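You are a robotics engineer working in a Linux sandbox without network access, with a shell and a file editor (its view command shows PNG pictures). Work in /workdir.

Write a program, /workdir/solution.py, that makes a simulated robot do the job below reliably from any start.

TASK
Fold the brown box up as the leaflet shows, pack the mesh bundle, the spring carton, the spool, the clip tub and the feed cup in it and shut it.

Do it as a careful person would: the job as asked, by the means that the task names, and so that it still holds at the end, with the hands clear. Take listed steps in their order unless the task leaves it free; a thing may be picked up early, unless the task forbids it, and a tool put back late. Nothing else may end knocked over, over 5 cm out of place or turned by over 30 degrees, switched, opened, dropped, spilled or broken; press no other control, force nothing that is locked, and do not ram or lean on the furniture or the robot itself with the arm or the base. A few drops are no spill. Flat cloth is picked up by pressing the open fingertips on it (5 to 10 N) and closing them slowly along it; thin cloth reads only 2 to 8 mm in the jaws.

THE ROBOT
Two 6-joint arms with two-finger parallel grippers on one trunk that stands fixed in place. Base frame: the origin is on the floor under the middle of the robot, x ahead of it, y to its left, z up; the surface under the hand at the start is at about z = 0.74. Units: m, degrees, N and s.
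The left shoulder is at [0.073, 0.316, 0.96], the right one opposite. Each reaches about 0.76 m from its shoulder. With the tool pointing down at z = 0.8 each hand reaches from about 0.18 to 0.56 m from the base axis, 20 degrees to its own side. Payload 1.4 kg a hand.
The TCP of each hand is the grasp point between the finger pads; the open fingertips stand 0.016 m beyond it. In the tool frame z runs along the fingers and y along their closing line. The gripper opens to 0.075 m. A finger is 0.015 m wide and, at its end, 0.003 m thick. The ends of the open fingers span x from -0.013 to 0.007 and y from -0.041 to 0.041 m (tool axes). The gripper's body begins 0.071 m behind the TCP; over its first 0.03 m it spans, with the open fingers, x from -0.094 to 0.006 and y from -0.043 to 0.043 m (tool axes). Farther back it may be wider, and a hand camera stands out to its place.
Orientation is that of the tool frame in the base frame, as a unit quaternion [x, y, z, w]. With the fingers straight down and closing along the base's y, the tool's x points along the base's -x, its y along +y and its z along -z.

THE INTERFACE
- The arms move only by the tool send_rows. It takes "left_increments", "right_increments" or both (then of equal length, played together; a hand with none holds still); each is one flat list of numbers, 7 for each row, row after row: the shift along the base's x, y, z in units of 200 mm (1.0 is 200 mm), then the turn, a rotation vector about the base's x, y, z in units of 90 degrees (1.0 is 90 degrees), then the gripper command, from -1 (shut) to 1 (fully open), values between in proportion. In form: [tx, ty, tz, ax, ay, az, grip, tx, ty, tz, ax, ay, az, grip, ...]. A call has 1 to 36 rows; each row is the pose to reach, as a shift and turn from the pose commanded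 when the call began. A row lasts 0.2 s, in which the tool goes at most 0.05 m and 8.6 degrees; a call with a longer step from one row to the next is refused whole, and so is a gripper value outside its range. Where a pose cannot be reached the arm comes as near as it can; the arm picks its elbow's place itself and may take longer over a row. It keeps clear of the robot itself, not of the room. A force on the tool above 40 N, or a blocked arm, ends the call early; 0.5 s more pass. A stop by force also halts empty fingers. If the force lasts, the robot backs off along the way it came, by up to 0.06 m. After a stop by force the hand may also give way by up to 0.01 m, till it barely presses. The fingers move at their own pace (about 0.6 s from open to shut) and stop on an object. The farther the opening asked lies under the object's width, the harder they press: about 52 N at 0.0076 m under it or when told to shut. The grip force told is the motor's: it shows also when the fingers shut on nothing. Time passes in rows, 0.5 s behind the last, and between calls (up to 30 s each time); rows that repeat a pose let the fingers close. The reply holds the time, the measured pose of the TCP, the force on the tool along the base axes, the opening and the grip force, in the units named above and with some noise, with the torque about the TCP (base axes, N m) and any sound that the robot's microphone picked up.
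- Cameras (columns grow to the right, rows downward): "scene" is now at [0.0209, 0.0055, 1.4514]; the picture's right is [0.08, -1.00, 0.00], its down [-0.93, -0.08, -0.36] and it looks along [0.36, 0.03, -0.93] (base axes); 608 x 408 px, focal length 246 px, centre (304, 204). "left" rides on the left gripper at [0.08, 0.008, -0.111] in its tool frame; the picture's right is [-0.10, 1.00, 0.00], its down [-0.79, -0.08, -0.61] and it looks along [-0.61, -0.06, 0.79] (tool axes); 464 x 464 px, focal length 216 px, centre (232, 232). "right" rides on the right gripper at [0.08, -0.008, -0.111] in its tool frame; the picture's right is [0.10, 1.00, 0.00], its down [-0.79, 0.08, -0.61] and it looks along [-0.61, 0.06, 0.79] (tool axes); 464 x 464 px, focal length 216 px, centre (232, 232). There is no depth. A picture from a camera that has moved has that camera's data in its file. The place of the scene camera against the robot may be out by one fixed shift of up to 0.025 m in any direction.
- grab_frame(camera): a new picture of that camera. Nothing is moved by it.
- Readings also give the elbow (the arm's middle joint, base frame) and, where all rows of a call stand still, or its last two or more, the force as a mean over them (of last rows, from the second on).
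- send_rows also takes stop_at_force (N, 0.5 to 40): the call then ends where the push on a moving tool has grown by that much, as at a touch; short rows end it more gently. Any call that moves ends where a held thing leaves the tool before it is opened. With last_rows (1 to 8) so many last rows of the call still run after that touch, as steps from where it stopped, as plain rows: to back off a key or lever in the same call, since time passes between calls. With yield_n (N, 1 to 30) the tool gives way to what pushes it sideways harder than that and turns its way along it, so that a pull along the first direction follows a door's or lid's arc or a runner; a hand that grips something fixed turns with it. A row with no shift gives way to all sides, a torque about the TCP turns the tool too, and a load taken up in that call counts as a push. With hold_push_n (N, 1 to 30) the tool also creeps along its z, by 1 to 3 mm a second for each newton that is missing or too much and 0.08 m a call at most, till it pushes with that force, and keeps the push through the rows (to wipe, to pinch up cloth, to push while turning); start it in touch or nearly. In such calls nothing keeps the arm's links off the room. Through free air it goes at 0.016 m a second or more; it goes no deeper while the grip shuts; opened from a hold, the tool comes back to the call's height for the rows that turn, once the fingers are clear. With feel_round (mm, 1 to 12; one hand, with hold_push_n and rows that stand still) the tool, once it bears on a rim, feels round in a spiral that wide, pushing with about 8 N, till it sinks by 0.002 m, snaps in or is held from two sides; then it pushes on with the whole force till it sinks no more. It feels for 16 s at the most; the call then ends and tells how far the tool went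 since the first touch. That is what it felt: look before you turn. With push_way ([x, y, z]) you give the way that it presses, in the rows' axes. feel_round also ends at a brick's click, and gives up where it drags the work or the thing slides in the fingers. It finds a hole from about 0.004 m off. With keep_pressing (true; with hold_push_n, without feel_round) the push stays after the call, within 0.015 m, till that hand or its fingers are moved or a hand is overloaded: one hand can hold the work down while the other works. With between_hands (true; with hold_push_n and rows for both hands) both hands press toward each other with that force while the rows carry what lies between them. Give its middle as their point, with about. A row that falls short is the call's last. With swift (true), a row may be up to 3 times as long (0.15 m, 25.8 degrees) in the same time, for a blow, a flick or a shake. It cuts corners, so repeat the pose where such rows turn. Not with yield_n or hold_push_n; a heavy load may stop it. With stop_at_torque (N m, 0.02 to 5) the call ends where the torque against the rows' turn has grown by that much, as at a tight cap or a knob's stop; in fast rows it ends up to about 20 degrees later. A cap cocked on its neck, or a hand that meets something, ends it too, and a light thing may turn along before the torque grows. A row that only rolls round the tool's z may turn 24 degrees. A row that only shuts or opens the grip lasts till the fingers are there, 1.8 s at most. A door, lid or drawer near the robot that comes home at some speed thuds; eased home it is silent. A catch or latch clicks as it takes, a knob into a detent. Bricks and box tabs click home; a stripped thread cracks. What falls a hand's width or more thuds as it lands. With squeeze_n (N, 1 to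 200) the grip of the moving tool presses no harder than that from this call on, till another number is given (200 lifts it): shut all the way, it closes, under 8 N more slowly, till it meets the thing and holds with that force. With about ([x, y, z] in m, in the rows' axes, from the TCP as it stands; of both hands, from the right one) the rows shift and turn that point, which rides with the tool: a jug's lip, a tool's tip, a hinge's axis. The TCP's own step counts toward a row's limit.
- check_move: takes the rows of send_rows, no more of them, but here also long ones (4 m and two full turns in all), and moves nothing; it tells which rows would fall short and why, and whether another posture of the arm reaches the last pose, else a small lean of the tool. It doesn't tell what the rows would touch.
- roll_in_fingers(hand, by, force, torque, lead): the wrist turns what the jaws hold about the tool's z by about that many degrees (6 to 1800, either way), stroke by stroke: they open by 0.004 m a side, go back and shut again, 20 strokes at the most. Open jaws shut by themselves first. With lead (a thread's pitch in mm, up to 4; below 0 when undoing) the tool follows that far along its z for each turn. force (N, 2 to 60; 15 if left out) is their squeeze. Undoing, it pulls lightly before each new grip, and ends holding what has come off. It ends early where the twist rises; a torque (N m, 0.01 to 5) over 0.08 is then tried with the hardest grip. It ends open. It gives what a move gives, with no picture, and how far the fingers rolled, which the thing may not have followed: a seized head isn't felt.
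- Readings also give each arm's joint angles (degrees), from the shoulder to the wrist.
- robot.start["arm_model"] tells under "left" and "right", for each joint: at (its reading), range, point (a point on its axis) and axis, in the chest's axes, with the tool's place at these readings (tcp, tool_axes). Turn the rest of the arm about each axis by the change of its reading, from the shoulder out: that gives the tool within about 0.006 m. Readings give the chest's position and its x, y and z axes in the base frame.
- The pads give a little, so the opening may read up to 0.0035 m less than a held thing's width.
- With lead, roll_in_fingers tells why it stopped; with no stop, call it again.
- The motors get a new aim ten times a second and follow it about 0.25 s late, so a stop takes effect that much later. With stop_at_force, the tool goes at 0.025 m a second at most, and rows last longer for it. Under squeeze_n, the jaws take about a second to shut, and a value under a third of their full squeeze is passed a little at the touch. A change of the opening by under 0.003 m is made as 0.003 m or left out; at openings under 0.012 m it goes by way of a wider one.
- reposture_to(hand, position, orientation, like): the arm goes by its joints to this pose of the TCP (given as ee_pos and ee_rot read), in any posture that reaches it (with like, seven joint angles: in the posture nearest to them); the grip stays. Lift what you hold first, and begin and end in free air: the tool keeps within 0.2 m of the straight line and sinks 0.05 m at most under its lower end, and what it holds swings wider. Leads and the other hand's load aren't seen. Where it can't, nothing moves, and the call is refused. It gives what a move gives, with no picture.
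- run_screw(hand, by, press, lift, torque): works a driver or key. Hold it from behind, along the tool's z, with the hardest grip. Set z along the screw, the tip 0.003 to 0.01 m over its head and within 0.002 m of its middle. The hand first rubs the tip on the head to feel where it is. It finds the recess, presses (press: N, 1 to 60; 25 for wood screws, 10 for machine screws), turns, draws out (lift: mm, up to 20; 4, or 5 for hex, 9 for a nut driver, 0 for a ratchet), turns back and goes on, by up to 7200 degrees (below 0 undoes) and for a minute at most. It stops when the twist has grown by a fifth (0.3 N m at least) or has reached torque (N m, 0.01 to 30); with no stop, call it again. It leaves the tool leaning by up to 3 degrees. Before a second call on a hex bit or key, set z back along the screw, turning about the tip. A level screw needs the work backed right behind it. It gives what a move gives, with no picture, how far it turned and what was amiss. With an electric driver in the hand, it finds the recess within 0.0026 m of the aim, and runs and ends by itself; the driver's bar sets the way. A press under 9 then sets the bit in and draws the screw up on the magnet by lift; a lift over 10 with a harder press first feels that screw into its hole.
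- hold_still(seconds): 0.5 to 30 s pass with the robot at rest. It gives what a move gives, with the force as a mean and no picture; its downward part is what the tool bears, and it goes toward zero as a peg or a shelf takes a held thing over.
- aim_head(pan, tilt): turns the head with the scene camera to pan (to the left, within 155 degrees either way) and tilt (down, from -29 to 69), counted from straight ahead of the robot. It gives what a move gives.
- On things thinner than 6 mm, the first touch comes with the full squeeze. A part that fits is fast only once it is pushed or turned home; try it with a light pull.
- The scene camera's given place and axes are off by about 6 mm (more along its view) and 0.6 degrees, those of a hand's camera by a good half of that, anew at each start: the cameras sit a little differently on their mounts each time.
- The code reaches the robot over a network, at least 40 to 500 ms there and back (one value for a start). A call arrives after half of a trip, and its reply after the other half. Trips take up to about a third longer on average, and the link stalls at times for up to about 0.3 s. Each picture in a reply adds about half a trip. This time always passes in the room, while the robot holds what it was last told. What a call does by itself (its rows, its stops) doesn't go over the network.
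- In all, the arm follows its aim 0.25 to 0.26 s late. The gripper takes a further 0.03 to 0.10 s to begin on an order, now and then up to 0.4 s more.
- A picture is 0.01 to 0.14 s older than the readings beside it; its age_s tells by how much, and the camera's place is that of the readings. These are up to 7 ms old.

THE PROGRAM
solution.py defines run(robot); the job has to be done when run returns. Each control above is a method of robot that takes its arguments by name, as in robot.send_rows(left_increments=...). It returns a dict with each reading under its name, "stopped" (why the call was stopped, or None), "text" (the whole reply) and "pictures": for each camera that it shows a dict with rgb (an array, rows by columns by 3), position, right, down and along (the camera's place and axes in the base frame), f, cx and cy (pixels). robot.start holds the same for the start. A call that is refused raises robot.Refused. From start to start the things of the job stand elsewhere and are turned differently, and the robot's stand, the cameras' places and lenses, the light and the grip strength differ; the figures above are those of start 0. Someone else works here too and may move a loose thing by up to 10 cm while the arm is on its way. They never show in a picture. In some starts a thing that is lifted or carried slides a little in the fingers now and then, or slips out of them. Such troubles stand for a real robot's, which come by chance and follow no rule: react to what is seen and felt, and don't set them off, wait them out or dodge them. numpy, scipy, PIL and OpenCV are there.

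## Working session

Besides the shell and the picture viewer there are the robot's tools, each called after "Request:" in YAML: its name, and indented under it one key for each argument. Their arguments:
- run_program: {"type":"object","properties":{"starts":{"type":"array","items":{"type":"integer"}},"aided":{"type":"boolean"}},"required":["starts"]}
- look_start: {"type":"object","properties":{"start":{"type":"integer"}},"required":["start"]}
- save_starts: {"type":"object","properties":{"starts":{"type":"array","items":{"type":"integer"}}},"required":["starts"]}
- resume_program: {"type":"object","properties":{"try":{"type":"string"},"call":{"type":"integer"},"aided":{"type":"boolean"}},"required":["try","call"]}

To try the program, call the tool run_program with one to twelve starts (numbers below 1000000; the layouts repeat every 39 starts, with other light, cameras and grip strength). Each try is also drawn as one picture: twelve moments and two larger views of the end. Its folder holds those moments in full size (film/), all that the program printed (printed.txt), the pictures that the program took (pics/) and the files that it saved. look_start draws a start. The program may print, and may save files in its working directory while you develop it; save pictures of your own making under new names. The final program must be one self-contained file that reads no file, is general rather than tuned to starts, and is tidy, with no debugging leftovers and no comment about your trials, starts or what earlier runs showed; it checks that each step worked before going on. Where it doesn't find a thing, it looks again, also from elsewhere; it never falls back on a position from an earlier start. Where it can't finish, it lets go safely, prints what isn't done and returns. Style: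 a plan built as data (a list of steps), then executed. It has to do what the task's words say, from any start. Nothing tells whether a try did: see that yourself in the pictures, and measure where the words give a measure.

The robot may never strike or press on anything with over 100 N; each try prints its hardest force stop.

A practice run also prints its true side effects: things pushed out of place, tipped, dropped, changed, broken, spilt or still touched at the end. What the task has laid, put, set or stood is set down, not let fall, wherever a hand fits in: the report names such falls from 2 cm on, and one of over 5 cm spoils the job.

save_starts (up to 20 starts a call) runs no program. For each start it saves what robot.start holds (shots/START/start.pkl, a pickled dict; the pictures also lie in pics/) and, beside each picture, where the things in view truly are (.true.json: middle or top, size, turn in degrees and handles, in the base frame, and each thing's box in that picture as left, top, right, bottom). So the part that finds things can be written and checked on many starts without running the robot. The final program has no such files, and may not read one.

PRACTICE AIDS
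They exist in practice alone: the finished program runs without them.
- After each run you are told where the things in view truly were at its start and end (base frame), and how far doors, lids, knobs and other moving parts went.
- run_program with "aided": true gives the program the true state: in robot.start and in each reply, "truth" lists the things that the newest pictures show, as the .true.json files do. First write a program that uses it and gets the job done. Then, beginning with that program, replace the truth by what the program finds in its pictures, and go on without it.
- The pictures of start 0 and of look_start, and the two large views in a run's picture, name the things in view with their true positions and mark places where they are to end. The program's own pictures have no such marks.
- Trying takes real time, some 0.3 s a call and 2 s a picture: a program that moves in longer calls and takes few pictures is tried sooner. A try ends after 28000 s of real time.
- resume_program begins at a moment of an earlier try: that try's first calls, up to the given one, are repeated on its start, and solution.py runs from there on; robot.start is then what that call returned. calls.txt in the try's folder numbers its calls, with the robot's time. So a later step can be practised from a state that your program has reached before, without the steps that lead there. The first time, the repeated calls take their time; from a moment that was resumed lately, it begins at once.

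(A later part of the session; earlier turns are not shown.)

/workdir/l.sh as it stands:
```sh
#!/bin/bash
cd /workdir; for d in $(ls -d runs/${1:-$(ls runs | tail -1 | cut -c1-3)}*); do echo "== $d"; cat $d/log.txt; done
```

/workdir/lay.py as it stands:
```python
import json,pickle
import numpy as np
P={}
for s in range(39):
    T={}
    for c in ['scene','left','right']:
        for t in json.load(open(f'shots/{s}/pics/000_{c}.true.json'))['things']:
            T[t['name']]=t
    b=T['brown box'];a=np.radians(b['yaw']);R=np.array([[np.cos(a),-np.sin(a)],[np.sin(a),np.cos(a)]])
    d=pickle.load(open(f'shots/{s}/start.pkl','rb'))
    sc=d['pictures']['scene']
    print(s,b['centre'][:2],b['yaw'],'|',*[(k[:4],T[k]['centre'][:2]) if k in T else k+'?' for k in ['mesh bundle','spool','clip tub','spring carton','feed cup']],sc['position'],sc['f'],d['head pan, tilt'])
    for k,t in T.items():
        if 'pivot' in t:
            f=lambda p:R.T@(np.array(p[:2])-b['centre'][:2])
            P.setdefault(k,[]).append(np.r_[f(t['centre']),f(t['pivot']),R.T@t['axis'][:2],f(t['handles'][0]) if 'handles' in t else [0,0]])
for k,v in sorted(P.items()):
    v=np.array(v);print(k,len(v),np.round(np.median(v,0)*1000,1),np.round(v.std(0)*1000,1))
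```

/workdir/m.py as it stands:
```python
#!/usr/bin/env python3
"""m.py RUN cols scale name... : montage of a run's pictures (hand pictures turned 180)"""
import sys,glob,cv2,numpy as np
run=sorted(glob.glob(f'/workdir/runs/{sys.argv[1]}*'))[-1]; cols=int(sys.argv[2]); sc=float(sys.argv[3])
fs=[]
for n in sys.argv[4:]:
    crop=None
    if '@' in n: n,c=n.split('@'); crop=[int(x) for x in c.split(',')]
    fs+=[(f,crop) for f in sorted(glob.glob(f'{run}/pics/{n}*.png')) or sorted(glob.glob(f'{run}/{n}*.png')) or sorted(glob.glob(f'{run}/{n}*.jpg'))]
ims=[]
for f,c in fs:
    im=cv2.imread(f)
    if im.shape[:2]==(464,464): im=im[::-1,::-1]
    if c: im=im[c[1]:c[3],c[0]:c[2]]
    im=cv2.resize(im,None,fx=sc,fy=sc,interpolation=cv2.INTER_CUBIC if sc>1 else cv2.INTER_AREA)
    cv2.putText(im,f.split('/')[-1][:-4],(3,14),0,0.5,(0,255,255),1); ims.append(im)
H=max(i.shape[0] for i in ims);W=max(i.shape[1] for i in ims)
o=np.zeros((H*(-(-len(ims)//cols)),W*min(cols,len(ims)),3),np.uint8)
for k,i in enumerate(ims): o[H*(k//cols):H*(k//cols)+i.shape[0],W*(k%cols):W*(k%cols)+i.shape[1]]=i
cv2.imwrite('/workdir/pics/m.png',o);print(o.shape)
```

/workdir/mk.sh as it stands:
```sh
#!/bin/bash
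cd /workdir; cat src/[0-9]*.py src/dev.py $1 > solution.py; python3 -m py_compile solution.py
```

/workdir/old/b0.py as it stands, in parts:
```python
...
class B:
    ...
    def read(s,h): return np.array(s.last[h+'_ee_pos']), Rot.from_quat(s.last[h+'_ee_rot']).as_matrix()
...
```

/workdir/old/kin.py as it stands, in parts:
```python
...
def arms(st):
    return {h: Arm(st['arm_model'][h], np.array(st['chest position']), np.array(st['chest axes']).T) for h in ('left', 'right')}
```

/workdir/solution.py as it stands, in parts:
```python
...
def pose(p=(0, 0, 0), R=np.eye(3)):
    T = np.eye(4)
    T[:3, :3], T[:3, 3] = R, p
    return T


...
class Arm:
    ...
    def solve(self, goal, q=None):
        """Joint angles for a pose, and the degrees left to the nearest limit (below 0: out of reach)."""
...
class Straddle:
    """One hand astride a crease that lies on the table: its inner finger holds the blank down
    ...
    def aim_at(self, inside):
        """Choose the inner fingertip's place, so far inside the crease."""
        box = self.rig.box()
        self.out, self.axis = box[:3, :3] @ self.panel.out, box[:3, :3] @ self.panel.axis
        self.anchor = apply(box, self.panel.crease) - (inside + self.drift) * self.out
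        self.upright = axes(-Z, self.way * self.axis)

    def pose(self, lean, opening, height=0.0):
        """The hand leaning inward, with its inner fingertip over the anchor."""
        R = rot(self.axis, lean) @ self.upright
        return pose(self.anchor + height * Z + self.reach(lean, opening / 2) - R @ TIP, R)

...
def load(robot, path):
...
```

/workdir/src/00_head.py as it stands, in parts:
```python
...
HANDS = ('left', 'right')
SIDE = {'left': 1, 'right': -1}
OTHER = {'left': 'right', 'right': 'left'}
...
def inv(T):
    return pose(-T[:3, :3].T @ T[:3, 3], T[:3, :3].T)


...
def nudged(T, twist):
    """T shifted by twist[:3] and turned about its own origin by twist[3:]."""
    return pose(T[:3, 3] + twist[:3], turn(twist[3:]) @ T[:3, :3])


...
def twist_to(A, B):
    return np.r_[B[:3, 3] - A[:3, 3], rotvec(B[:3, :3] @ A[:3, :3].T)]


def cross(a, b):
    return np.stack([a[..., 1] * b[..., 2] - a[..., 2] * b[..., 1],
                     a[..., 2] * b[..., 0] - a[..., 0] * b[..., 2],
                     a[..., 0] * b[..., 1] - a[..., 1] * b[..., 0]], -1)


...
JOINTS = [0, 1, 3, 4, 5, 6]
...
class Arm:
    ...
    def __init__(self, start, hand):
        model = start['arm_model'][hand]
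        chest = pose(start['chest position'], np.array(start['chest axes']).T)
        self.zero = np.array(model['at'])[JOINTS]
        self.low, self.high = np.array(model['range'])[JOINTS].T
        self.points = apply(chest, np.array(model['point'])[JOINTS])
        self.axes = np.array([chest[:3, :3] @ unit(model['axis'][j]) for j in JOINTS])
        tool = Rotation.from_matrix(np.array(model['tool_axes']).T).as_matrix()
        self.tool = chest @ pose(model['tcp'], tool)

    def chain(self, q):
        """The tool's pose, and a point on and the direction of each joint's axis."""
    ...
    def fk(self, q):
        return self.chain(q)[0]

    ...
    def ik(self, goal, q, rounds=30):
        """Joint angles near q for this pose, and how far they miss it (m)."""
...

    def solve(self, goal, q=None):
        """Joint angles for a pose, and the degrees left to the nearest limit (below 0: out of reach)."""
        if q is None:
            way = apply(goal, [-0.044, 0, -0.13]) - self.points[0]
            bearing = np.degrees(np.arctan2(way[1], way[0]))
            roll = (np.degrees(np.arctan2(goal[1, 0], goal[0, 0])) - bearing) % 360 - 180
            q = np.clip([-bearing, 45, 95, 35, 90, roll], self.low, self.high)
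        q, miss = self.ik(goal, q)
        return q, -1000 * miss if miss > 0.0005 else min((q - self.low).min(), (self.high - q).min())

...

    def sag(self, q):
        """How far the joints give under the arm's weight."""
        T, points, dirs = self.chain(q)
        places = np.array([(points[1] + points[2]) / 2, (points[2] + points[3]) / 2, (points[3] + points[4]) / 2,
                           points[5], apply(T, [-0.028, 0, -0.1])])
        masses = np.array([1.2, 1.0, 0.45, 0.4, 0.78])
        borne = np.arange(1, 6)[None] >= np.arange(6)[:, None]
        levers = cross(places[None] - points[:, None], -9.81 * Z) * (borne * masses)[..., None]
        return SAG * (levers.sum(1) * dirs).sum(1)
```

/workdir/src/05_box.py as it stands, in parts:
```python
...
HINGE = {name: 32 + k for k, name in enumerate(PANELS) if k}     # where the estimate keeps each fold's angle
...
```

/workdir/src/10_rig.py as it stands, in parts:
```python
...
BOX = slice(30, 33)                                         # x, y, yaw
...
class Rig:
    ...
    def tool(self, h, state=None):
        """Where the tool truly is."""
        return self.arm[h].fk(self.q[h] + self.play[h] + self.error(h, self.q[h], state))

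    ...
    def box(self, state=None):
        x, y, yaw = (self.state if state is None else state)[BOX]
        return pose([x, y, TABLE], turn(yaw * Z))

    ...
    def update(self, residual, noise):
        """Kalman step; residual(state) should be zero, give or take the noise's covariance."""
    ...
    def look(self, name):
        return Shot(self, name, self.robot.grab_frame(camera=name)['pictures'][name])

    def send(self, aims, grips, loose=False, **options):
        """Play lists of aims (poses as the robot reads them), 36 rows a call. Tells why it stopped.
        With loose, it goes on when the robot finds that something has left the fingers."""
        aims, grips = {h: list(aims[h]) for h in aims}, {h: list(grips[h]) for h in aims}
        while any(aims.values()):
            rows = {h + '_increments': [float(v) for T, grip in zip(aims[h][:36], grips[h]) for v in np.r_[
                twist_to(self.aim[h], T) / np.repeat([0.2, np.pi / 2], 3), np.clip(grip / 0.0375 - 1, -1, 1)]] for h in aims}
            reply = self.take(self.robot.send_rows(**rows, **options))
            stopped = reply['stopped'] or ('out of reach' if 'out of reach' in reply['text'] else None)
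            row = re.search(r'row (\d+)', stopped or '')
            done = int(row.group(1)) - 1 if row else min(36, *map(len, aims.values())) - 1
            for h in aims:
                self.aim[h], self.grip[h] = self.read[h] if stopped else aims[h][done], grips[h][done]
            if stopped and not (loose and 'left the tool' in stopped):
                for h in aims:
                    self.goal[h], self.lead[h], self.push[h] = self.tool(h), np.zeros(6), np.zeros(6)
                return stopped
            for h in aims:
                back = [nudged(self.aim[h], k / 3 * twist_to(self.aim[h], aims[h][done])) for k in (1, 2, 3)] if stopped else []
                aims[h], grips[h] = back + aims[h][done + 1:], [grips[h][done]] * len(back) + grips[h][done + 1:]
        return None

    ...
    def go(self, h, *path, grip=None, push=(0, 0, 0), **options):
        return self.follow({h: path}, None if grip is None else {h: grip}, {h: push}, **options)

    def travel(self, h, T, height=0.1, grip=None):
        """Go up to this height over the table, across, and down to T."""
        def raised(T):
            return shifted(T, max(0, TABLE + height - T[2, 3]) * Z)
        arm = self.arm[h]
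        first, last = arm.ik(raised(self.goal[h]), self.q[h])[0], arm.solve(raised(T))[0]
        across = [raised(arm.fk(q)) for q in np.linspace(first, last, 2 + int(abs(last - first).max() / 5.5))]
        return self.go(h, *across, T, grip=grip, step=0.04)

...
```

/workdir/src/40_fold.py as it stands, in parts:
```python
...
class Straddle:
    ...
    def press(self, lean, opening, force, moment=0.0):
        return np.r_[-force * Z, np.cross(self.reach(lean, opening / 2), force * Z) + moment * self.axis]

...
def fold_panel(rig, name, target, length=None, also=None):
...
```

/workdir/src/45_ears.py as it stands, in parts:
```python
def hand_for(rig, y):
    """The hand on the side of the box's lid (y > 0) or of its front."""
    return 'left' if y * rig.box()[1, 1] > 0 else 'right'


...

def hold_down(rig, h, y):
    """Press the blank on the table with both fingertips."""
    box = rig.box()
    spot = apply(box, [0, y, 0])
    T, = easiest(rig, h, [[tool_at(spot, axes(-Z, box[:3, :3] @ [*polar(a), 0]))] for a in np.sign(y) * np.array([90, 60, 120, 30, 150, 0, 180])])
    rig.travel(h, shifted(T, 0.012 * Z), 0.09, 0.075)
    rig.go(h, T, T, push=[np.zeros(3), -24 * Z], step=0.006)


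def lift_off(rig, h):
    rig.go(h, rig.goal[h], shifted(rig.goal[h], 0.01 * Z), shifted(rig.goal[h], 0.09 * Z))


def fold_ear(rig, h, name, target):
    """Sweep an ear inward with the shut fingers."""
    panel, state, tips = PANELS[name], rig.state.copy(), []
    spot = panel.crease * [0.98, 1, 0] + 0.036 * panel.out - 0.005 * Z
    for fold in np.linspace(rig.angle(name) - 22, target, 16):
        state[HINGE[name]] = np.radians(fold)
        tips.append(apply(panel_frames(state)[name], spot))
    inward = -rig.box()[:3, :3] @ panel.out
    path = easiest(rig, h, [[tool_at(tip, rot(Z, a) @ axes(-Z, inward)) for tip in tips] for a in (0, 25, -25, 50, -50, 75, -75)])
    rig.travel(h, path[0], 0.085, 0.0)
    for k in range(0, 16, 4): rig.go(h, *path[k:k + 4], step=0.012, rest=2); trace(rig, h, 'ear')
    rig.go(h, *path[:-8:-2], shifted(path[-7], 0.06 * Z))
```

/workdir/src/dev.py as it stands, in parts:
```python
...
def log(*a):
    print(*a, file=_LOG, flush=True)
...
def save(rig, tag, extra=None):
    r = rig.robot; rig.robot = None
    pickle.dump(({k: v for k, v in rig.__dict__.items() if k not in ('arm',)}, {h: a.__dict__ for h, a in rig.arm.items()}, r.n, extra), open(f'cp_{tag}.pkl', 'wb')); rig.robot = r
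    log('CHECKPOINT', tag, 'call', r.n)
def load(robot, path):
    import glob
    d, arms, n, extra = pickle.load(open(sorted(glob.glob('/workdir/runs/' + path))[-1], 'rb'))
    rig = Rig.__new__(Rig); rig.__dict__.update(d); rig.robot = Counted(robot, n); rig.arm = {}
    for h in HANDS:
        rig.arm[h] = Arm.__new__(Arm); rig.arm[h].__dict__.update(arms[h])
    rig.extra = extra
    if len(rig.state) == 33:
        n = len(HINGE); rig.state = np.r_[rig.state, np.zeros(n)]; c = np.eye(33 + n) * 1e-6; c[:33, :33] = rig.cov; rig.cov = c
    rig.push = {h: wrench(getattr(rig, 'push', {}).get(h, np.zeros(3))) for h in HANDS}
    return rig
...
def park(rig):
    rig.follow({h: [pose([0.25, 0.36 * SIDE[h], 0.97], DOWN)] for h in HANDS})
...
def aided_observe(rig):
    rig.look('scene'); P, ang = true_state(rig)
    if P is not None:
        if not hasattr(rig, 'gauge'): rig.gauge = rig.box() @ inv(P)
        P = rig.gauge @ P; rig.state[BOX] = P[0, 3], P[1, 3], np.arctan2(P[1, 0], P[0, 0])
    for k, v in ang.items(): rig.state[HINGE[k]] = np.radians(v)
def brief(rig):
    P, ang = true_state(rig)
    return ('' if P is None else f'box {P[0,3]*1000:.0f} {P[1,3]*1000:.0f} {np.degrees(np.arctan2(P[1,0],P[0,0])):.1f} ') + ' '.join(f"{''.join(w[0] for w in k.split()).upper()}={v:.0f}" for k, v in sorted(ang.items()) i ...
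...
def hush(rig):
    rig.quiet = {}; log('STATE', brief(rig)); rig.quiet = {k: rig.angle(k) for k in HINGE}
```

```bash
cd /workdir && sed -n 208,228p runs/042*/calls.txt | cut -c1-200; ./m.py 042 3 1 '2[5-9]?_scene' 30?_scene; ls runs/042*/pics | grep png | tr '\n' ' '
```

```text
208 382.7 s grab_frame
209 388.4 s send_rows
210 389.5 s send_rows
211 390.5 s send_rows
212 391.5 s send_rows
213 394.1 s send_rows
214 395.2 s send_rows
215 397.0 s send_rows
216 401.1 s send_rows
217 404.5 s send_rows
218 404.6 s grab_frame
219 406.6 s send_rows
220 413.0 s send_rows
221 414.0 s send_rows
222 415.0 s send_rows
223 415.9 s send_rows
224 418.6 s send_rows
225 419.5 s send_rows
226 421.8 s send_rows
227 425.9 s send_rows
228 429.7 s send_rows
(1224, 1824, 3)
252_scene.png 253_scene.png 264_scene.png 276_scene.png 294_scene.png 297_scene.png 306_left.png 307_scene.png 314_left.png 315_scene.png 318_scene.png 
```

View /workdir/pics/m.png

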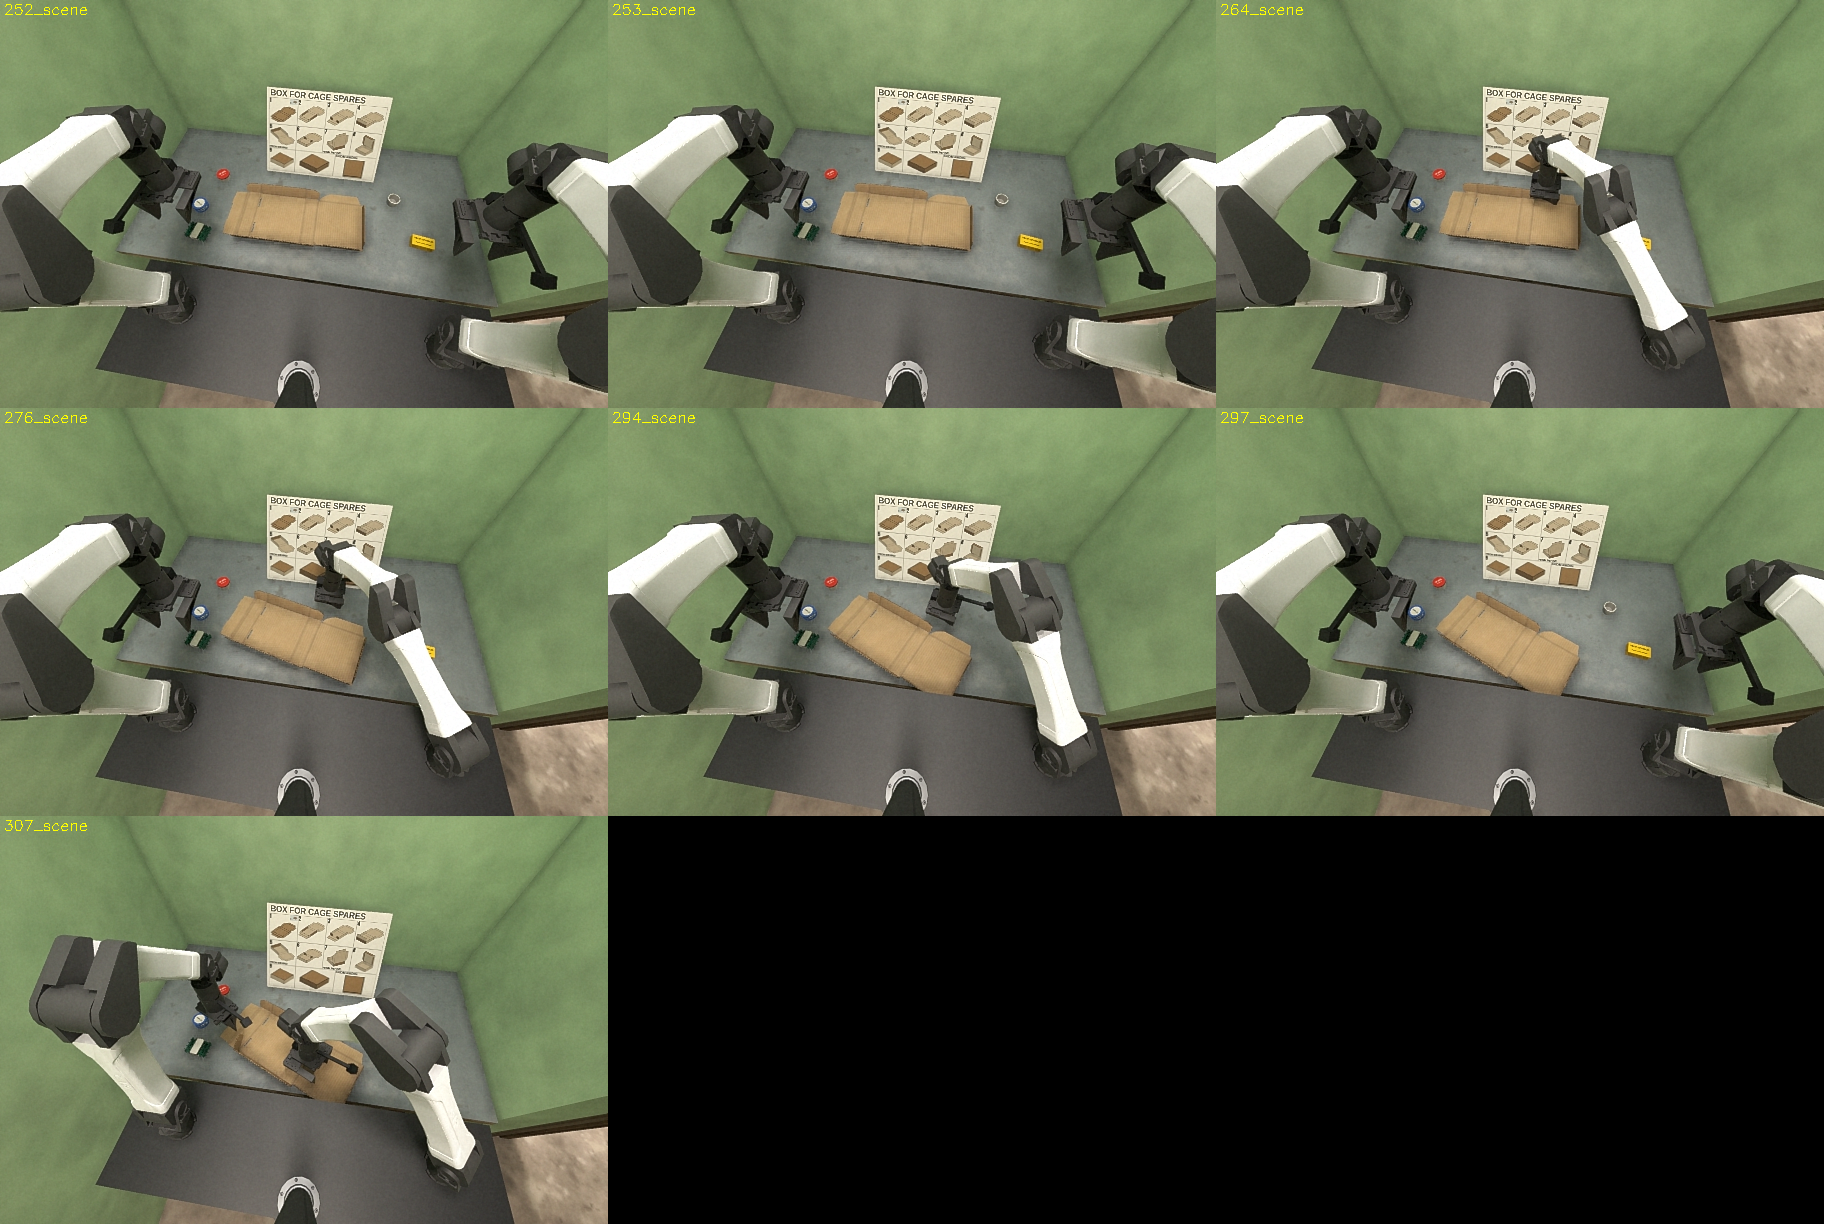

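```bash
cd /workdir && cat > off.py <<'E'
import os; os.makedirs('/tmp/o',exist_ok=True); os.chdir('/tmp/o')
src=open('/workdir/solution.py').read(); exec(src)
class R0: start=None; Refused=Exception
E
cat > /tmp/t.py <<'E'
exec(open('/workdir/off.py').read())
rig=load(R0,'041*/cp_leftside.pkl')
g=Straddle(rig,'left lid wing',.035); a=rig.arm[g.hand]
for ins in (.0075,.03):
  g.aim_at(ins)
  for lean,hh in ((-3.3,.008),(-3.3,0.07),(0,0),(15,0),(30,0)):
    print(ins,lean,hh,g.pose(lean,.053,hh)[:3,3]*1000,*a.solve(g.pose(lean,.053,hh)))
E
python3 /tmp/t.py
```

```text
0.0075 -3.3 0.008 [507.5 -75.  763.4] [ 30.5  84.5  15.2  83.1  88.3 -59.1] 4.872189752454091
0.0075 -3.3 0.07 [507.5 -75.  825.4] [ 30.5  68.7  33.1  79.7  88.3 -59.3] -12.903825070889033
0.0075 0 0 [506.6 -75.  757. ] [ 31.   73.1  39.6  67.3  90.  -58.5] 20.721318905008147
0.0075 15 0 [501.7 -74.9 763.3] [ 34.   56.1  73.8  37.7  98.4 -56.4] 50.33037749571377
0.0075 30 0 [495.3 -74.9 768.2] [ 37.4  47.9  94.4  13.2 107.9 -56. ] 61.98283643704971
0.03 -3.3 0.008 [485.  -74.8 763.4] [ 31.8  69.7  45.1  68.   88.2 -57.8] 19.994646408903918
0.03 -3.3 0.07 [485.  -74.8 825.4] [ 31.8  66.9  36.4  79.5  88.2 -57.8] 8.515246632866592
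0.03 0 0 [484.1 -74.8 757. ] [ 32.4  65.8  54.4  59.9  90.  -57.1] 28.116392339876548
0.03 15 0 [479.2 -74.8 763.3] [ 35.6  52.2  81.4  34.2  98.8 -54.9] 53.79415981031386
0.03 30 0 [472.8 -74.7 768.2] [ 39.3  45.1 100.   11.  108.6 -54.2] 63.76636517876053
```

```bash
cd /workdir && cat > /tmp/t.py <<'E'
exec(open('/workdir/off.py').read())
rig=load(R0,'041*/cp_leftside.pkl')
np.set_printoptions(precision=4,suppress=True)
for h in HANDS:
    a=rig.arm[h]
    T,p,d=a.chain(np.array([0,0,90,0,90,0.]))
    print(h,a.low,a.high); print(np.c_[p,d]); print(T)
E
python3 /tmp/t.py; python3 lay.py | cut -c1-150 | head -42
```

```text
left [-148.  -88.    2.  -88.    2. -118.] [173. 118. 175.  88. 178. 118.]
[[ 0.0601  0.3001  0.9191  0.      0.     -1.    ]
 [ 0.0802  0.3     0.96    0.0004  1.      0.    ]
 [ 0.0802  0.3     1.224   0.0004  1.     -0.    ]
 [ 0.3251  0.2999  1.284   0.0004  1.      0.    ]
 [ 0.3992  0.3     1.3236 -0.      0.      1.    ]
 [ 0.4344  0.2999  1.2841 -1.      0.0005 -0.    ]]
[[ 0.      0.0005  1.      0.5654]
 [-0.      1.     -0.0005  0.2998]
 [-1.     -0.      0.      1.24  ]
 [ 0.      0.      0.      1.    ]]
right [-148.  -88.    2.  -88.    2. -118.] [173. 118. 175.  88. 178. 118.]
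[[ 0.0599 -0.2999  0.9191  0.      0.      1.    ]
 [ 0.0798 -0.2999  0.96    0.0004  1.      0.    ]
 [ 0.0799 -0.2999  1.224   0.0004  1.     -0.    ]
 [ 0.3249 -0.3     1.2841  0.0004  1.      0.    ]
 [ 0.3989 -0.3001  1.3236  0.     -0.     -1.    ]
 [ 0.4342 -0.3001  1.284   1.     -0.0004  0.0001]]
[[ 0.0001  0.0004  1.      0.5652]
 [-0.      1.     -0.0004 -0.3001]
 [-1.     -0.      0.0001  1.24  ]
 [ 0.      0.      0.      1.    ]]
0 [0.38, 0.136] -176.0 | ('mesh', [0.323, 0.534]) ('spoo', [0.361, 0.371]) ('clip', [0.489, 0.439]) ('spri', [0.298, -0.258]) ('feed', [0.405, -0.374]
1 [0.415, 0.15] 178.0 | ('mesh', [0.348, 0.585]) ('spoo', [0.384, 0.412]) ('clip', [0.543, 0.544]) ('spri', [0.326, -0.288]) ('feed', [0.507, -0.275])
2 [0.376, 0.065] 159.0 | ('mesh', [0.334, 0.344]) ('spoo', [0.509, 0.331]) ('clip', [0.543, 0.184]) ('spri', [0.305, -0.32]) ('feed', [0.504, -0.233])
3 [0.312, -0.078] 159.0 | ('mesh', [0.281, 0.224]) ('spoo', [0.555, 0.329]) ('clip', [0.38, 0.2]) ('spri', [0.246, -0.516]) ('feed', [0.443, -0.47]) [
4 [0.286, -0.059] -4.0 | ('mesh', [0.301, 0.34]) ('spoo', [0.393, 0.386]) ('clip', [0.451, 0.272]) ('spri', [0.361, -0.518]) ('feed', [0.415, -0.327])
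5 [0.343, -0.027] -162.0 | ('mesh', [0.259, 0.275]) ('spoo', [0.494, 0.319]) ('clip', [0.378, 0.394]) ('spri', [0.457, -0.391]) ('feed', [0.556, -0.40
6 [0.41, -0.126] 6.0 | ('mesh', [0.549, 0.241]) ('spoo', [0.388, 0.398]) ('clip', [0.522, 0.416]) ('spri', [0.318, -0.37]) ('feed', [0.505, -0.459]) [
7 [0.392, -0.021] -20.0 | ('mesh', [0.294, 0.39]) ('spoo', [0.591, 0.452]) ('clip', [0.619, 0.325]) ('spri', [0.383, -0.302]) ('feed', [0.502, -0.314]
8 [0.378, 0.003] 159.0 | ('mesh', [0.244, 0.248]) ('spoo', [0.315, 0.365]) ('clip', [0.412, 0.221]) ('spri', [0.222, -0.375]) ('feed', [0.368, -0.49])
9 [0.394, 0.124] 175.0 | ('mesh', [0.245, 0.384]) ('spoo', [0.331, 0.404]) ('clip', [0.468, 0.414]) ('spri', [0.402, -0.275]) ('feed', [0.52, -0.25]) 
10 [0.516, 0.19] -173.0 | ('mesh', [0.383, 0.436]) ('spoo', [0.578, 0.434]) ('clip', [0.707, 0.422]) ('spri', [0.385, -0.114]) ('feed', [0.667, -0.315
11 [0.377, 0.0] 152.0 | ('mesh', [0.327, 0.333]) ('spoo', [0.519, 0.219]) ('clip', [0.355, 0.229]) ('spri', [0.393, -0.487]) ('feed', [0.314, -0.369])
12 [0.409, -0.05] 160.0 | ('mesh', [0.419, 0.319]) ('spoo', [0.586, 0.231]) ('clip', [0.312, 0.195]) ('spri', [0.455, -0.438]) ('feed', [0.598, -0.355
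13 [0.392, 0.117] 141.0 | ('mesh', [0.303, 0.477]) ('spoo', [0.524, 0.398]) ('clip', [0.286, 0.368]) ('spri', [0.464, -0.382]) ('feed', [0.462, -0.137
14 [0.508, 0.057] -169.0 | ('mesh', [0.644, 0.272]) ('spoo', [0.781, 0.284]) ('clip', [0.519, 0.432]) ('spri', [0.545, -0.431]) ('feed', [0.347, -0.25
15 [0.357, 0.178] -176.0 | ('mesh', [0.318, 0.503]) ('spoo', [0.33, 0.408]) ('clip', [0.481, 0.421]) ('spri', [0.412, -0.193]) ('feed', [0.549, -0.202
16 [0.482, 0.04] 177.0 | ('mesh', [0.343, 0.293]) ('spoo', [0.656, 0.232]) ('clip', [0.545, 0.306]) ('spri', [0.297, -0.233]) ('feed', [0.437, -0.436]
17 [0.411, 0.209] 173.0 | ('mesh', [0.536, 0.513]) ('spoo', [0.424, 0.462]) ('clip', [0.606, 0.379]) ('spri', [0.249, -0.258]) ('feed', [0.494, -0.153
18 [0.345, 0.146] 173.0 | ('mesh', [0.304, 0.519]) ('spoo', [0.598, 0.362]) ('clip', [0.515, 0.502]) ('spri', [0.242, -0.277]) ('feed', [0.455, -0.212
19 [0.3, -0.06] 6.0 | ('mesh', [0.364, 0.446]) ('spoo', [0.218, 0.379]) ('clip', [0.364, 0.349]) ('spri', [0.416, -0.499]) ('feed', [0.353, -0.355]) [
20 [0.386, 0.228] 160.0 | ('mesh', [0.35, 0.561]) ('spoo', [0.653, 0.352]) ('clip', [0.572, 0.477]) ('spri', [0.327, -0.218]) ('feed', [0.45, -0.284])
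21 [0.387, 0.024] 147.0 | ('mesh', [0.285, 0.366]) ('spoo', [0.366, 0.384]) ('clip', [0.227, 0.247]) ('spri', [0.523, -0.423]) ('feed', [0.509, -0.256
22 [0.444, -0.019] 178.0 | ('mesh', [0.555, 0.34]) ('spoo', [0.441, 0.271]) ('clip', [0.305, 0.249]) ('spri', [0.335, -0.445]) ('feed', [0.58, -0.356]
23 [0.519, 0.169] -177.0 | ('mesh', [0.486, 0.501]) ('spoo', [0.618, 0.391]) ('clip', [0.344, 0.263]) ('spri', [0.403, -0.191]) ('feed', [0.493, -0.36
24 [0.37, 0.059] 173.0 | ('mesh', [0.256, 0.28]) ('spoo', [0.362, 0.318]) ('clip', [0.488, 0.346]) ('spri', [0.273, -0.363]) ('feed', [0.231, -0.479])
25 [0.378, 0.141] -178.0 | ('mesh', [0.301, 0.398]) ('spoo', [0.402, 0.428]) ('clip', [0.54, 0.387]) ('spri', [0.365, -0.343]) ('feed', [0.518, -0.258
26 [0.381, 0.046] 162.0 | ('mesh', [0.524, 0.268]) ('spoo', [0.336, 0.267]) ('clip', [0.463, 0.374]) ('spri', [0.487, -0.35]) ('feed', [0.412, -0.377]
27 [0.403, 0.093] 173.0 | ('mesh', [0.325, 0.477]) ('spoo', [0.273, 0.314]) ('clip', [0.404, 0.334]) ('spri', [0.251, -0.344]) ('feed', [0.409, -0.277
28 [0.392, -0.004] -169.0 | ('mesh', [0.265, 0.246]) ('spoo', [0.411, 0.269]) ('clip', [0.576, 0.28]) ('spri', [0.348, -0.561]) ('feed', [0.442, -0.53
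29 [0.486, 0.134] 157.0 | ('mesh', [0.631, 0.478]) ('spoo', [0.603, 0.378]) ('clip', [0.469, 0.429]) ('spri', [0.403, -0.292]) ('feed', [0.491, -0.26]
30 [0.418, 0.144] 173.0 | ('mesh', [0.472, 0.41]) ('spoo', [0.563, 0.346]) ('clip', [0.32, 0.338]) ('spri', [0.386, -0.254]) ('feed', [0.369, -0.374])
31 [0.458, -0.036] 32.0 | ('mesh', [0.521, 0.417]) ('spoo', [0.729, 0.248]) ('clip', [0.531, 0.292]) ('spri', [0.537, -0.385]) ('feed', [0.389, -0.35]
32 [0.41, 0.109] 160.0 | ('mesh', [0.436, 0.439]) ('spoo', [0.284, 0.338]) ('clip', [0.446, 0.323]) ('spri', [0.316, -0.32]) ('feed', [0.555, -0.258])
33 [0.382, -0.125] -15.0 | ('mesh', [0.455, 0.331]) ('spoo', [0.575, 0.271]) ('clip', [0.262, 0.285]) ('spri', [0.445, -0.358]) ('feed', [0.572, -0.39
34 [0.497, 0.038] -173.0 | ('mesh', [0.436, 0.337]) ('spoo', [0.746, 0.282]) ('clip', [0.671, 0.368]) ('spri', [0.37, -0.309]) ('feed', [0.344, -0.145
35 [0.374, 0.038] 144.0 | ('mesh', [0.271, 0.245]) ('spoo', [0.503, 0.409]) ('clip', [0.332, 0.335]) ('spri', [0.276, -0.437]) ('feed', [0.666, -0.367
36 [0.432, 0.038] 150.0 | ('mesh', [0.665, 0.33]) ('spoo', [0.511, 0.265]) ('clip', [0.417, 0.303]) ('spri', [0.433, -0.476]) ('feed', [0.581, -0.35])
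37 [0.469, 0.09] -172.0 | ('mesh', [0.413, 0.403]) spool? ('clip', [0.541, 0.429]) ('spri', [0.593, -0.311]) feed cup? [4.5000e-02 1.0000e-03 1.4717e+
38 [0.486, 0.02] 172.0 | ('mesh', [0.481, 0.412]) ('spoo', [0.579, 0.338]) ('clip', [0.397, 0.258]) ('spri', [0.399, -0.344]) ('feed', [0.433, -0.438]
brown box back wall 26 [ 2.000e-01  1.082e+02  1.000e-01  8.670e+01  9.996e+02 -3.000e-01
  0.000e+00  0.000e+00] [0.6 0.3 0.4 0.3 2.2 6.7 0.  0. ]
brown box front wall 35 [-1.000e-01 -1.082e+02 -0.000e+00 -8.670e+01 -9.996e+02  1.000e-01
```

```bash
cd /workdir && python3 - <<'E'
s=open('src/00_head.py').read()
a=s.index('    def solve('); b=s.index('    def sag(')
s=s[:a]+'''    def posture(self, T):
        """Joint angles for a pose or an array of poses, and the degrees left to the nearest joint limit
        or to a straight elbow (below 0: out of reach)."""
        x, z = T[..., :3, 0], T[..., :3, 2]
        wrist = T[..., :3, 3] - 0.044 * x - 0.1662 * z - self.points[0]
        swing = np.arctan2(wrist[..., 1], wrist[..., 0])
        ahead = np.stack([np.cos(swing), np.sin(swing), 0 * swing], -1)
        pitch = np.arctan2(-z[..., 2], (z * ahead).sum(-1))
        yaw = np.arcsin(np.clip(cross(ahead, z)[..., 2], -1, 1))
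        under = -np.sin(pitch)[..., None] * ahead - np.cos(pitch)[..., None] * Z
        roll = np.arctan2((cross(under, x) * z).sum(-1), (under * x).sum(-1))
        out = np.hypot(wrist[..., 0], wrist[..., 1]) - 0.02 - 0.0741 * np.cos(pitch)
        up = wrist[..., 2] - 0.0409 + 0.0741 * np.sin(pitch)
        upper, fore, span = 0.264, 0.2523, np.hypot(out, up)
        bend = np.arccos(np.clip((span ** 2 - upper ** 2 - fore ** 2) / (2 * upper * fore), -1, 1))
        shoulder = np.arctan2(out, up) - np.arctan2(fore * np.sin(bend), upper + fore * np.cos(bend))
        elbow = bend + np.radians(13.8)
        q = np.degrees(np.stack([-self.side * swing, shoulder, elbow, pitch - shoulder - elbow + np.pi / 2,
                                 np.pi / 2 + self.side * yaw, -self.side * roll], -1))
        room = np.minimum(q - self.low, self.high - q).min(-1)
        return q, np.minimum(room, np.degrees(bend) - 15 - 1000 * np.maximum(0, span - upper - fore))

    def room(self, path):
        """The least room to the joint limits along a path."""
        return self.posture(np.array(path))[1].min(-1)

'''+s[b:]
s=s.replace("        self.zero = np.array(model['at'])[JOINTS]\n","        self.side, self.zero = SIDE[hand], np.array(model['at'])[JOINTS]\n")
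open('src/00_head.py','w').write(s)
s=open('src/10_rig.py').read()
s=s.replace('''        first, last = arm.ik(raised(self.goal[h]), self.q[h])[0], arm.solve(raised(T))[0]
        across = [raised(arm.fk(q)) for q in np.linspace(first, last, 2 + int(abs(last - first).max() / 5.5))]
''','''        first, last = arm.posture(raised(self.goal[h]))[0], arm.posture(raised(T))[0]
        across = [raised(arm.fk(q)) for q in np.linspace(first, last, 2 + int(abs(last - first).max() / 5.5))]
        across[0], across[-1] = raised(self.goal[h]), raised(T)
''')
open('src/10_rig.py','w').write(s)
s=open('src/dev.py').read()
s=s.replace("rig.arm[h].__dict__.update(arms[h])","rig.arm[h].__dict__.update(arms[h]); rig.arm[h].side = SIDE[h]")
open('src/dev.py','w').write(s)
s=open('src/45_ears.py').read()
s=s.replace("def hold_down(rig, h, y):","def hold_down(rig, h, y, force=24):").replace("-24 * Z","-force * Z")
s+='''

def drag(rig, h, y, place):
    """Slide the box to a place (x, y, yaw) under two fingertips."""
    hold_down(rig, h, y, 11)
    start, grip = rig.state[BOX].copy(), inv(rig.box()) @ rig.tool(h)
    move = np.r_[place[:2] - start[:2], (place[2] - start[2] + np.pi) % (2 * np.pi) - np.pi]
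    path = []
    for share in np.linspace(0, 1, 9)[1:]:
        rig.state[BOX] = start + share * move
        path.append(rig.box() @ grip)
    rig.go(h, *path, push=-11 * Z, step=0.01, rest=2)
    for _ in range(2):
        rig.go(h, nudged(rig.goal[h], twist_to(rig.tool(h), path[-1]) * [1, 1, 0, 0, 0, 1]), push=-11 * Z, step=0.004, rest=2)
    moved = rig.tool(h) @ inv(grip)
    rig.state[BOX] = moved[0, 3], moved[1, 3], np.arctan2(moved[1, 0], moved[0, 0])
    rig.go(h, rig.tool(h), push=-11 * Z, rest=0, step=0.006)
    lift_off(rig, h)
'''
open('src/45_ears.py','w').write(s)
E
cat > e.py <<'E'
def run(robot):
    rig = load(robot,'041*/cp_leftside.pkl'); aided_observe(rig); rig.state[HINGE['left side']]=np.radians(69); hush(rig)
    drag(rig,'right',0.11,np.array([.38,.09,np.pi])); log('dragged',rig.state[BOX]*[1000,1000,57.3]); aided_observe(rig); log(rig.state[BOX]*[1000,1000,57.3])
    fold_panel(rig,'left lid wing',168); park(rig); aided_observe(rig); save(rig,'wing'); hush(rig)
    holder = hand_for(rig, 1); h = OTHER[holder]
    hold_down(rig, holder, 0.18)
    for name in ('right front ear','left front ear'):
        fold_ear(rig,h,name,138); rig.look(h); aided_observe(rig); log(brief(rig))
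    lift_off(rig, holder); park(rig); aided_observe(rig); save(rig,'ears'); hush(rig)
    fold_panel(rig,'wall top',180,0.047,'inner wall'); park(rig); aided_observe(rig); save(rig,'inner'); hush(rig)
E
sed -i "s/for k in range(0, 16, 4): rig.go(h, \*path\[k:k + 4\], step=0.012, rest=2); trace(rig, h, 'ear')/rig.go(h, *path, step=0.012, rest=2); trace(rig, h, 'ear')/" src/45_ears.py
./mk.sh e.py; cat > /tmp/t.py <<'E'
exec(open('/workdir/off.py').read())
rig=load(R0,'041*/cp_leftside.pkl')
for h in HANDS:
    a=rig.arm[h]
    for q in ([20,50,80,30,100,-40],[-30,70,50,60,70,100.]):
        print(*a.posture(a.fk(np.array(q))))
E
python3 /tmp/t.py
```

```text
[ 20.   50.   80.1  30.  100.  -40. ] 51.265764366306556
[-30.  70.  50.  60.  70. 100.] 17.991437385646236
[ 20.   50.   80.1  29.9 100.  -40. ] 51.258414197992494
[-30.   69.9  50.2  59.9  70.  100. ] 17.9958278736907
```

Request:
resume_program:
  try: "041_start25"
  call: 207
  aided: true

```text
start 25: the program crashed; ended at 457 s after 38 calls; force stops 0; side effects: spares left dust is still touched; picture: runs/043_start25/film.png
truly, at the start (base frame, m): brown box middle [0.378, 0.141, 0.741], turned -178.0 degrees; mesh bundle middle [0.301, 0.398, 0.75], turned -98.0 degrees; brown box inside top [0.379, 0.139, 0.743], turned -178.0 degrees; spring carton middle [0.365, -0.343, 0.753], turned -99.0 degrees; spool middle [0.402, 0.428, 0.752], turned 62.0 degrees; clip tub middle [0.54, 0.387, 0.754], turned -44.0 degrees; feed cup middle [0.518, -0.258, 0.755], turned 28.0 degrees; brown box wall top middle [0.375, 0.274, 0.741], turned to -0.0 degrees (shut 90.0, open 0.0); brown box inner wall middle [0.374, 0.299, 0.741], turned to 0.0 degrees (shut 90.0, open 0.0); brown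 box front wall middle [0.376, 0.249, 0.741], turned to -0.0 degrees (shut 90.0, open 0.0); brown box right front ear middle [0.263, 0.248, 0.741], turned to -0.0 degrees (shut 90.0, open 0.0); brown box right side middle [0.265, 0.138, 0.741], turned to 0.0 degrees (shut 90.0, open 0.0); brown box left front ear middle [0.488, 0.254, 0.741], turned to -0.0 degrees (shut 90.0, open 0.0); brown box left side middle [0.492, 0.144, 0.741], turned to 0.0 degrees (shut 90.0, open 0.0); brown box lid flap middle [0.387, -0.169, 0.741], turned to 0.0 degrees (shut 90.0, open 0.0); brown box back wall middle [0.381, 0.033, 0.741], turned to -0.0 degrees (shut 90.0, open 0.0)
truly, at the end (base frame, m): brown box middle [0.377, 0.102, 0.742], turned 178.0 degrees; mesh bundle middle [0.301, 0.398, 0.75], turned -98.0 degrees; brown box inside top [0.377, 0.1, 0.743], turned 178.0 degrees; spring carton middle [0.365, -0.343, 0.753], turned -99.0 degrees; spool middle [0.402, 0.428, 0.752], turned 62.0 degrees; clip tub middle [0.54, 0.387, 0.754], turned -44.0 degrees; brown box left lid wing middle [0.461, -0.114, 0.758], turned to 78.6 degrees (shut 90.0, open 0.0); brown box lid middle [0.371, -0.109, 0.741], turned to 0.0 degrees (shut 90.0, open 0.0); brown box left back ear middle [0.473, -0.008, 0.761], turned to 0.2 degrees (shut 90.0, open 0.0); brown box lid flap middle [0.368, -0.19, 0.759], turned to 89.6 degrees (shut 90.0, open 0.0); brown box back wall middle [0.374, -0.006, 0.742], turned to -0.0 degrees (shut 90.0, open 0.0); brown box right lid wing middle [0.279, -0.109, 0.757], turned to 74.8 degrees (shut 90.0, open 0.0); brown box left side middle [0.476, 0.099, 0.762], turned to 68.7 degrees (shut 90.0, open 0.0); brown box right back ear middle [0.276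, -0.003, 0.762], turned to -0.4 degrees (shut 90.0, open 0.0); brown box right front ear middle [0.282, 0.215, 0.762], turned to -0.4 degrees (shut 90.0, open 0.0); box leaflet middle [0.696, 0.02, 0.873], turned -90.0 degrees
truly, parts that move: brown box wall top turns from 90 (shut) to 0 (open) degrees: -0 at the start, -0.1 to -0 on the way, -0.1 at the end; brown box inner wall turns from 90 (shut) to 0 (open) degrees: 0 at the start, 0 to 0 on the way, -0 at the end; brown box front wall turns from 90 (shut) to 0 (open) degrees: -0 at the start, -0 to 0.2 on the way, 0.2 at the end; brown box right front ear turns from 90 (shut) to 0 (open) degrees: -0 at the start, -0.5 to -0 on the way, -0.4 at the end; brown box right side turns from 90 (shut) to 0 (open) degrees: 0 at the start, 0 to 73 on the way, 73 at the end; brown box left front ear turns from 90 (shut) to 0 (open) degrees: -0 at the start, -0 to 0.1 on the way, 0.1 at the end; brown box left side turns from 90 (shut) to 0 (open) degrees: 0 at the start, 0 to 69.1 on the way, 68.7 at the end; brown box lid flap turns from 90 (shut) to 0 (open) degrees: 0 at the start, 0 to 89.7 on the way, 89.6 at the end
Traceback (most recent call last):
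  File "solution.py", line 854, in run
    fold_panel(rig,'left lid wing',168); park(rig); aided_observe(rig); save(rig,'wing'); hush(rig)
    ~~~~~~~~~~^^^^^^^^^^^^^^^^^^^^^^^^^
  File "solution.py", line 698, in fold_panel
    elif grip.wind(angle, target) > target - 1:
         ~~~~~~~~~^^^^^^^^^^^^^^^
  File "solution.py", line 680, in wind
    self.play(steps)
    ~~~~~~~~~^^^^^^^
  File "solution.py", line 625, in play
    stopped = self.rig.go(self.hand, *[self.pose(*s[:2]) for s in part], grip=[s[1] - s[2] for s in part],
  File "solution.py", line 381, in go
    return self.follow({h: path}, None if grip is None else {h: grip}, {h: push}, **options)
           ~~~~~~~~~~~^^^^^^^^^^^^^^^^^^^^^^^^^^^^^^^^^^^^^^^^^^^^^^^^^^^^^^^^^^^^^^^^^^^^^^
  File "solution.py", line 378, in follow
    return self.send(aims, widths, **options)
           ~~~~~~~~~^^^^^^^^^^^^^^^^^^^^^^^^^
  File "solution.py", line 338, in send
    reply = self.take(self.robot.send_rows(**rows, **options))
                      ~~~~~~~~~~~~~~~~~~~~^^^^^^^^^^^^^^^^^^^
  File "solution.py", line 775, in g
    r = f(**kw); s.truth = r.get('truth', getattr(s, 'truth', [])); s.seen.update({t['name'].replace('brown box ', ''): t['now'] for t in s.truth if 'now' in t})
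Refused: row 1 steps farther than a row can; nothing moved
```

```bash
cd /workdir && ./l.sh | cut -c1-140
```

```text
== runs/043_start25
STATE box 399 141 -179.9 LF=90 RLW=75 RS=73
dragged [379.9  91.5 179.8]
[ 383.6   98.1 -179.9]
left lid wing right 1 36.17157874335603
  close r [-80.4 215.4  -4.8] [-121.7  215.4   -7.4] g 41.3 12.7 roll 3.7 F [-1  0 21] box 382 100 -179.1 
  [30. 41.  4. 15.] r [-75.8 215.3  -4.6] [-106.5  215.4   12.6] g 35.2 0.2 roll -29.3 F [-1  1 23] box 382 100 -179.1 LLW=8
  rest box 382 100 -179.1 LLW=8
  close r [-81.5 217.5  -4.9] [-122.   218.2   -7.4] g 40.6 12.3 roll 3.4 F [-4 -2 21] box 384 100 -179.1 LLW=10
  [30. 41.  4. 15.] r [-76.5 216.1  -4.5] [-107.8  216.5   12.8] g 35.8 0.7 roll -28.8 F [-1  0 22] box 384 100 -179.1 LLW=49
  rest box 384 100 -179.1 LLW=20
  close r [-55.  211.5  -3.5] [-120.   211.5   -5.7] g 65.0 11.8 roll 1.9 F [-3  1 18] box 384 100 -179.1 LLW=21
   plan 0.03167227229680109 38 99.37507649395285
  [34. 46.  1. 15.] r [-53.5 212.2  -3.9] [-90.3 212.7  21.1] g 44.5 0.0 roll -34.2 F [-2 -1 24] box 384 100 -179.0 LLW=83
   ! 244 send_rows ['stopped in row 8 (right hand): the held thing left the tool; the commanded pose is now the measured one'] | stopped in 
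```

```bash
cd /workdir && python3 - <<'E'
s=open('src/10_rig.py').read()
s=s.replace("""                back = [nudged(self.aim[h], k / 3 * twist_to(self.aim[h], aims[h][done])) for k in (1, 2, 3)] if stopped else []
""","""                back = [nudged(self.aim[h], k / 6 * twist_to(self.aim[h], aims[h][done])) for k in range(1, 7)] if stopped else []
""")
open('src/10_rig.py','w').write(s)
E
./mk.sh e.py
```

```text
(no output)
```

Request:
resume_program:
  try: "041_start25"
  call: 207
  aided: true

```text
start 25: the program ran to its end; ended at 585 s after 101 calls; force stops 0; side effects: none; picture: runs/044_start25/film.png
truly, at the start (base frame, m): brown box middle [0.378, 0.141, 0.741], turned -178.0 degrees; mesh bundle middle [0.301, 0.398, 0.75], turned -98.0 degrees; brown box inside top [0.379, 0.139, 0.743], turned -178.0 degrees; spring carton middle [0.365, -0.343, 0.753], turned -99.0 degrees; spool middle [0.402, 0.428, 0.752], turned 62.0 degrees; clip tub middle [0.54, 0.387, 0.754], turned -44.0 degrees; feed cup middle [0.518, -0.258, 0.755], turned 28.0 degrees; brown box wall top middle [0.375, 0.274, 0.741], turned to -0.0 degrees (shut 90.0, open 0.0); brown box inner wall middle [0.374, 0.299, 0.741], turned to 0.0 degrees (shut 90.0, open 0.0); brown box front wall middle [0.376, 0.249, 0.741], turned to -0.0 degrees (shut 90.0, open 0.0); brown box right front ear middle [0.263, 0.248, 0.741], turned to -0.0 degrees (shut 90.0, open 0.0); brown box right side middle [0.265, 0.138, 0.741], turned to 0.0 degrees (shut 90.0, open 0.0); brown box left front ear middle [0.488, 0.254, 0.741], turned to -0.0 degrees (shut 90.0, open 0.0); brown box left side middle [0.492, 0.144, 0.741], turned to 0.0 degrees (shut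 90.0, open 0.0); brown box lid flap middle [0.387, -0.169, 0.741], turned to 0.0 degrees (shut 90.0, open 0.0); brown box back wall middle [0.381, 0.033, 0.741], turned to -0.0 degrees (shut 90.0, open 0.0)
truly, at the end (base frame, m): brown box middle [0.388, 0.1, 0.742], turned -178.0 degrees; mesh bundle middle [0.301, 0.398, 0.75], turned -98.0 degrees; brown box inside top [0.388, 0.098, 0.743], turned -178.0 degrees; spring carton middle [0.365, -0.343, 0.753], turned -99.0 degrees; spool middle [0.402, 0.428, 0.752], turned 62.0 degrees; clip tub middle [0.54, 0.387, 0.754], turned -44.0 degrees; feed cup middle [0.518, -0.258, 0.755], turned 28.0 degrees; brown box right front ear middle [0.31, 0.191, 0.771], turned to 68.1 degrees (shut 90.0, open 0.0); brown box inner wall middle [0.383, 0.257, 0.745], turned to 3.7 degrees (shut 90.0, open 0.0); brown box wall top middle [0.384, 0.233, 0.742], turned to 4.9 degrees (shut 90.0, open 0.0); brown box lid flap middle [0.395, -0.193, 0.759], turned to 89.4 degrees (shut 90.0, open 0.0); brown box front wall middle [0.385, 0.208, 0.742], turned to -0.2 degrees (shut 90.0, open 0.0); brown box right lid wing middle [0.302, -0.117, 0.757], turned to 74.7 degrees (shut 90.0, open 0.0); brown box left front ear middle [0.46, 0.194, 0.771], turned to 69.6 degrees (shut 90.0, open 0.0); brown box right side middle [0.288, 0.097, 0.762], turned to 69.5 degrees (shut 90.0, open 0.0); brown box lid middle [0.393, -0.111, 0.741], turned to 0.0 degrees (shut 90.0, open 0.0)
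truly, parts that move: brown box wall top turns from 90 (shut) to 0 (open) degrees: -0 at the start, -0.1 to 5.7 on the way, 4.9 at the end; brown box inner wall turns from 90 (shut) to 0 (open) degrees: 0 at the start, 0 to 6.1 on the way, 3.7 at the end; brown box front wall turns from 90 (shut) to 0 (open) degrees: -0 at the start, -1.6 to 0.2 on the way, -0.2 at the end; brown box right front ear turns from 90 (shut) to 0 (open) degrees: -0 at the start, -0.5 to 132.8 on the way, 68.1 at the end; brown box right side turns from 90 (shut) to 0 (open) degrees: 0 at the start, 0 to 73 on the way, 69.5 at the end; brown box left front ear turns from 90 (shut) to 0 (open) degrees: -0 at the start, -0 to 134.1 on the way, 69.6 at the end; brown box left side turns from 90 (shut) to 0 (open) degrees: 0 at the start, 0 to 92.2 on the way, 69.3 at the end; brown box lid flap turns from 90 (shut) to 0 (open) degrees: 0 at the start, 0 to 89.7 on the way, 89.4 at the end
```

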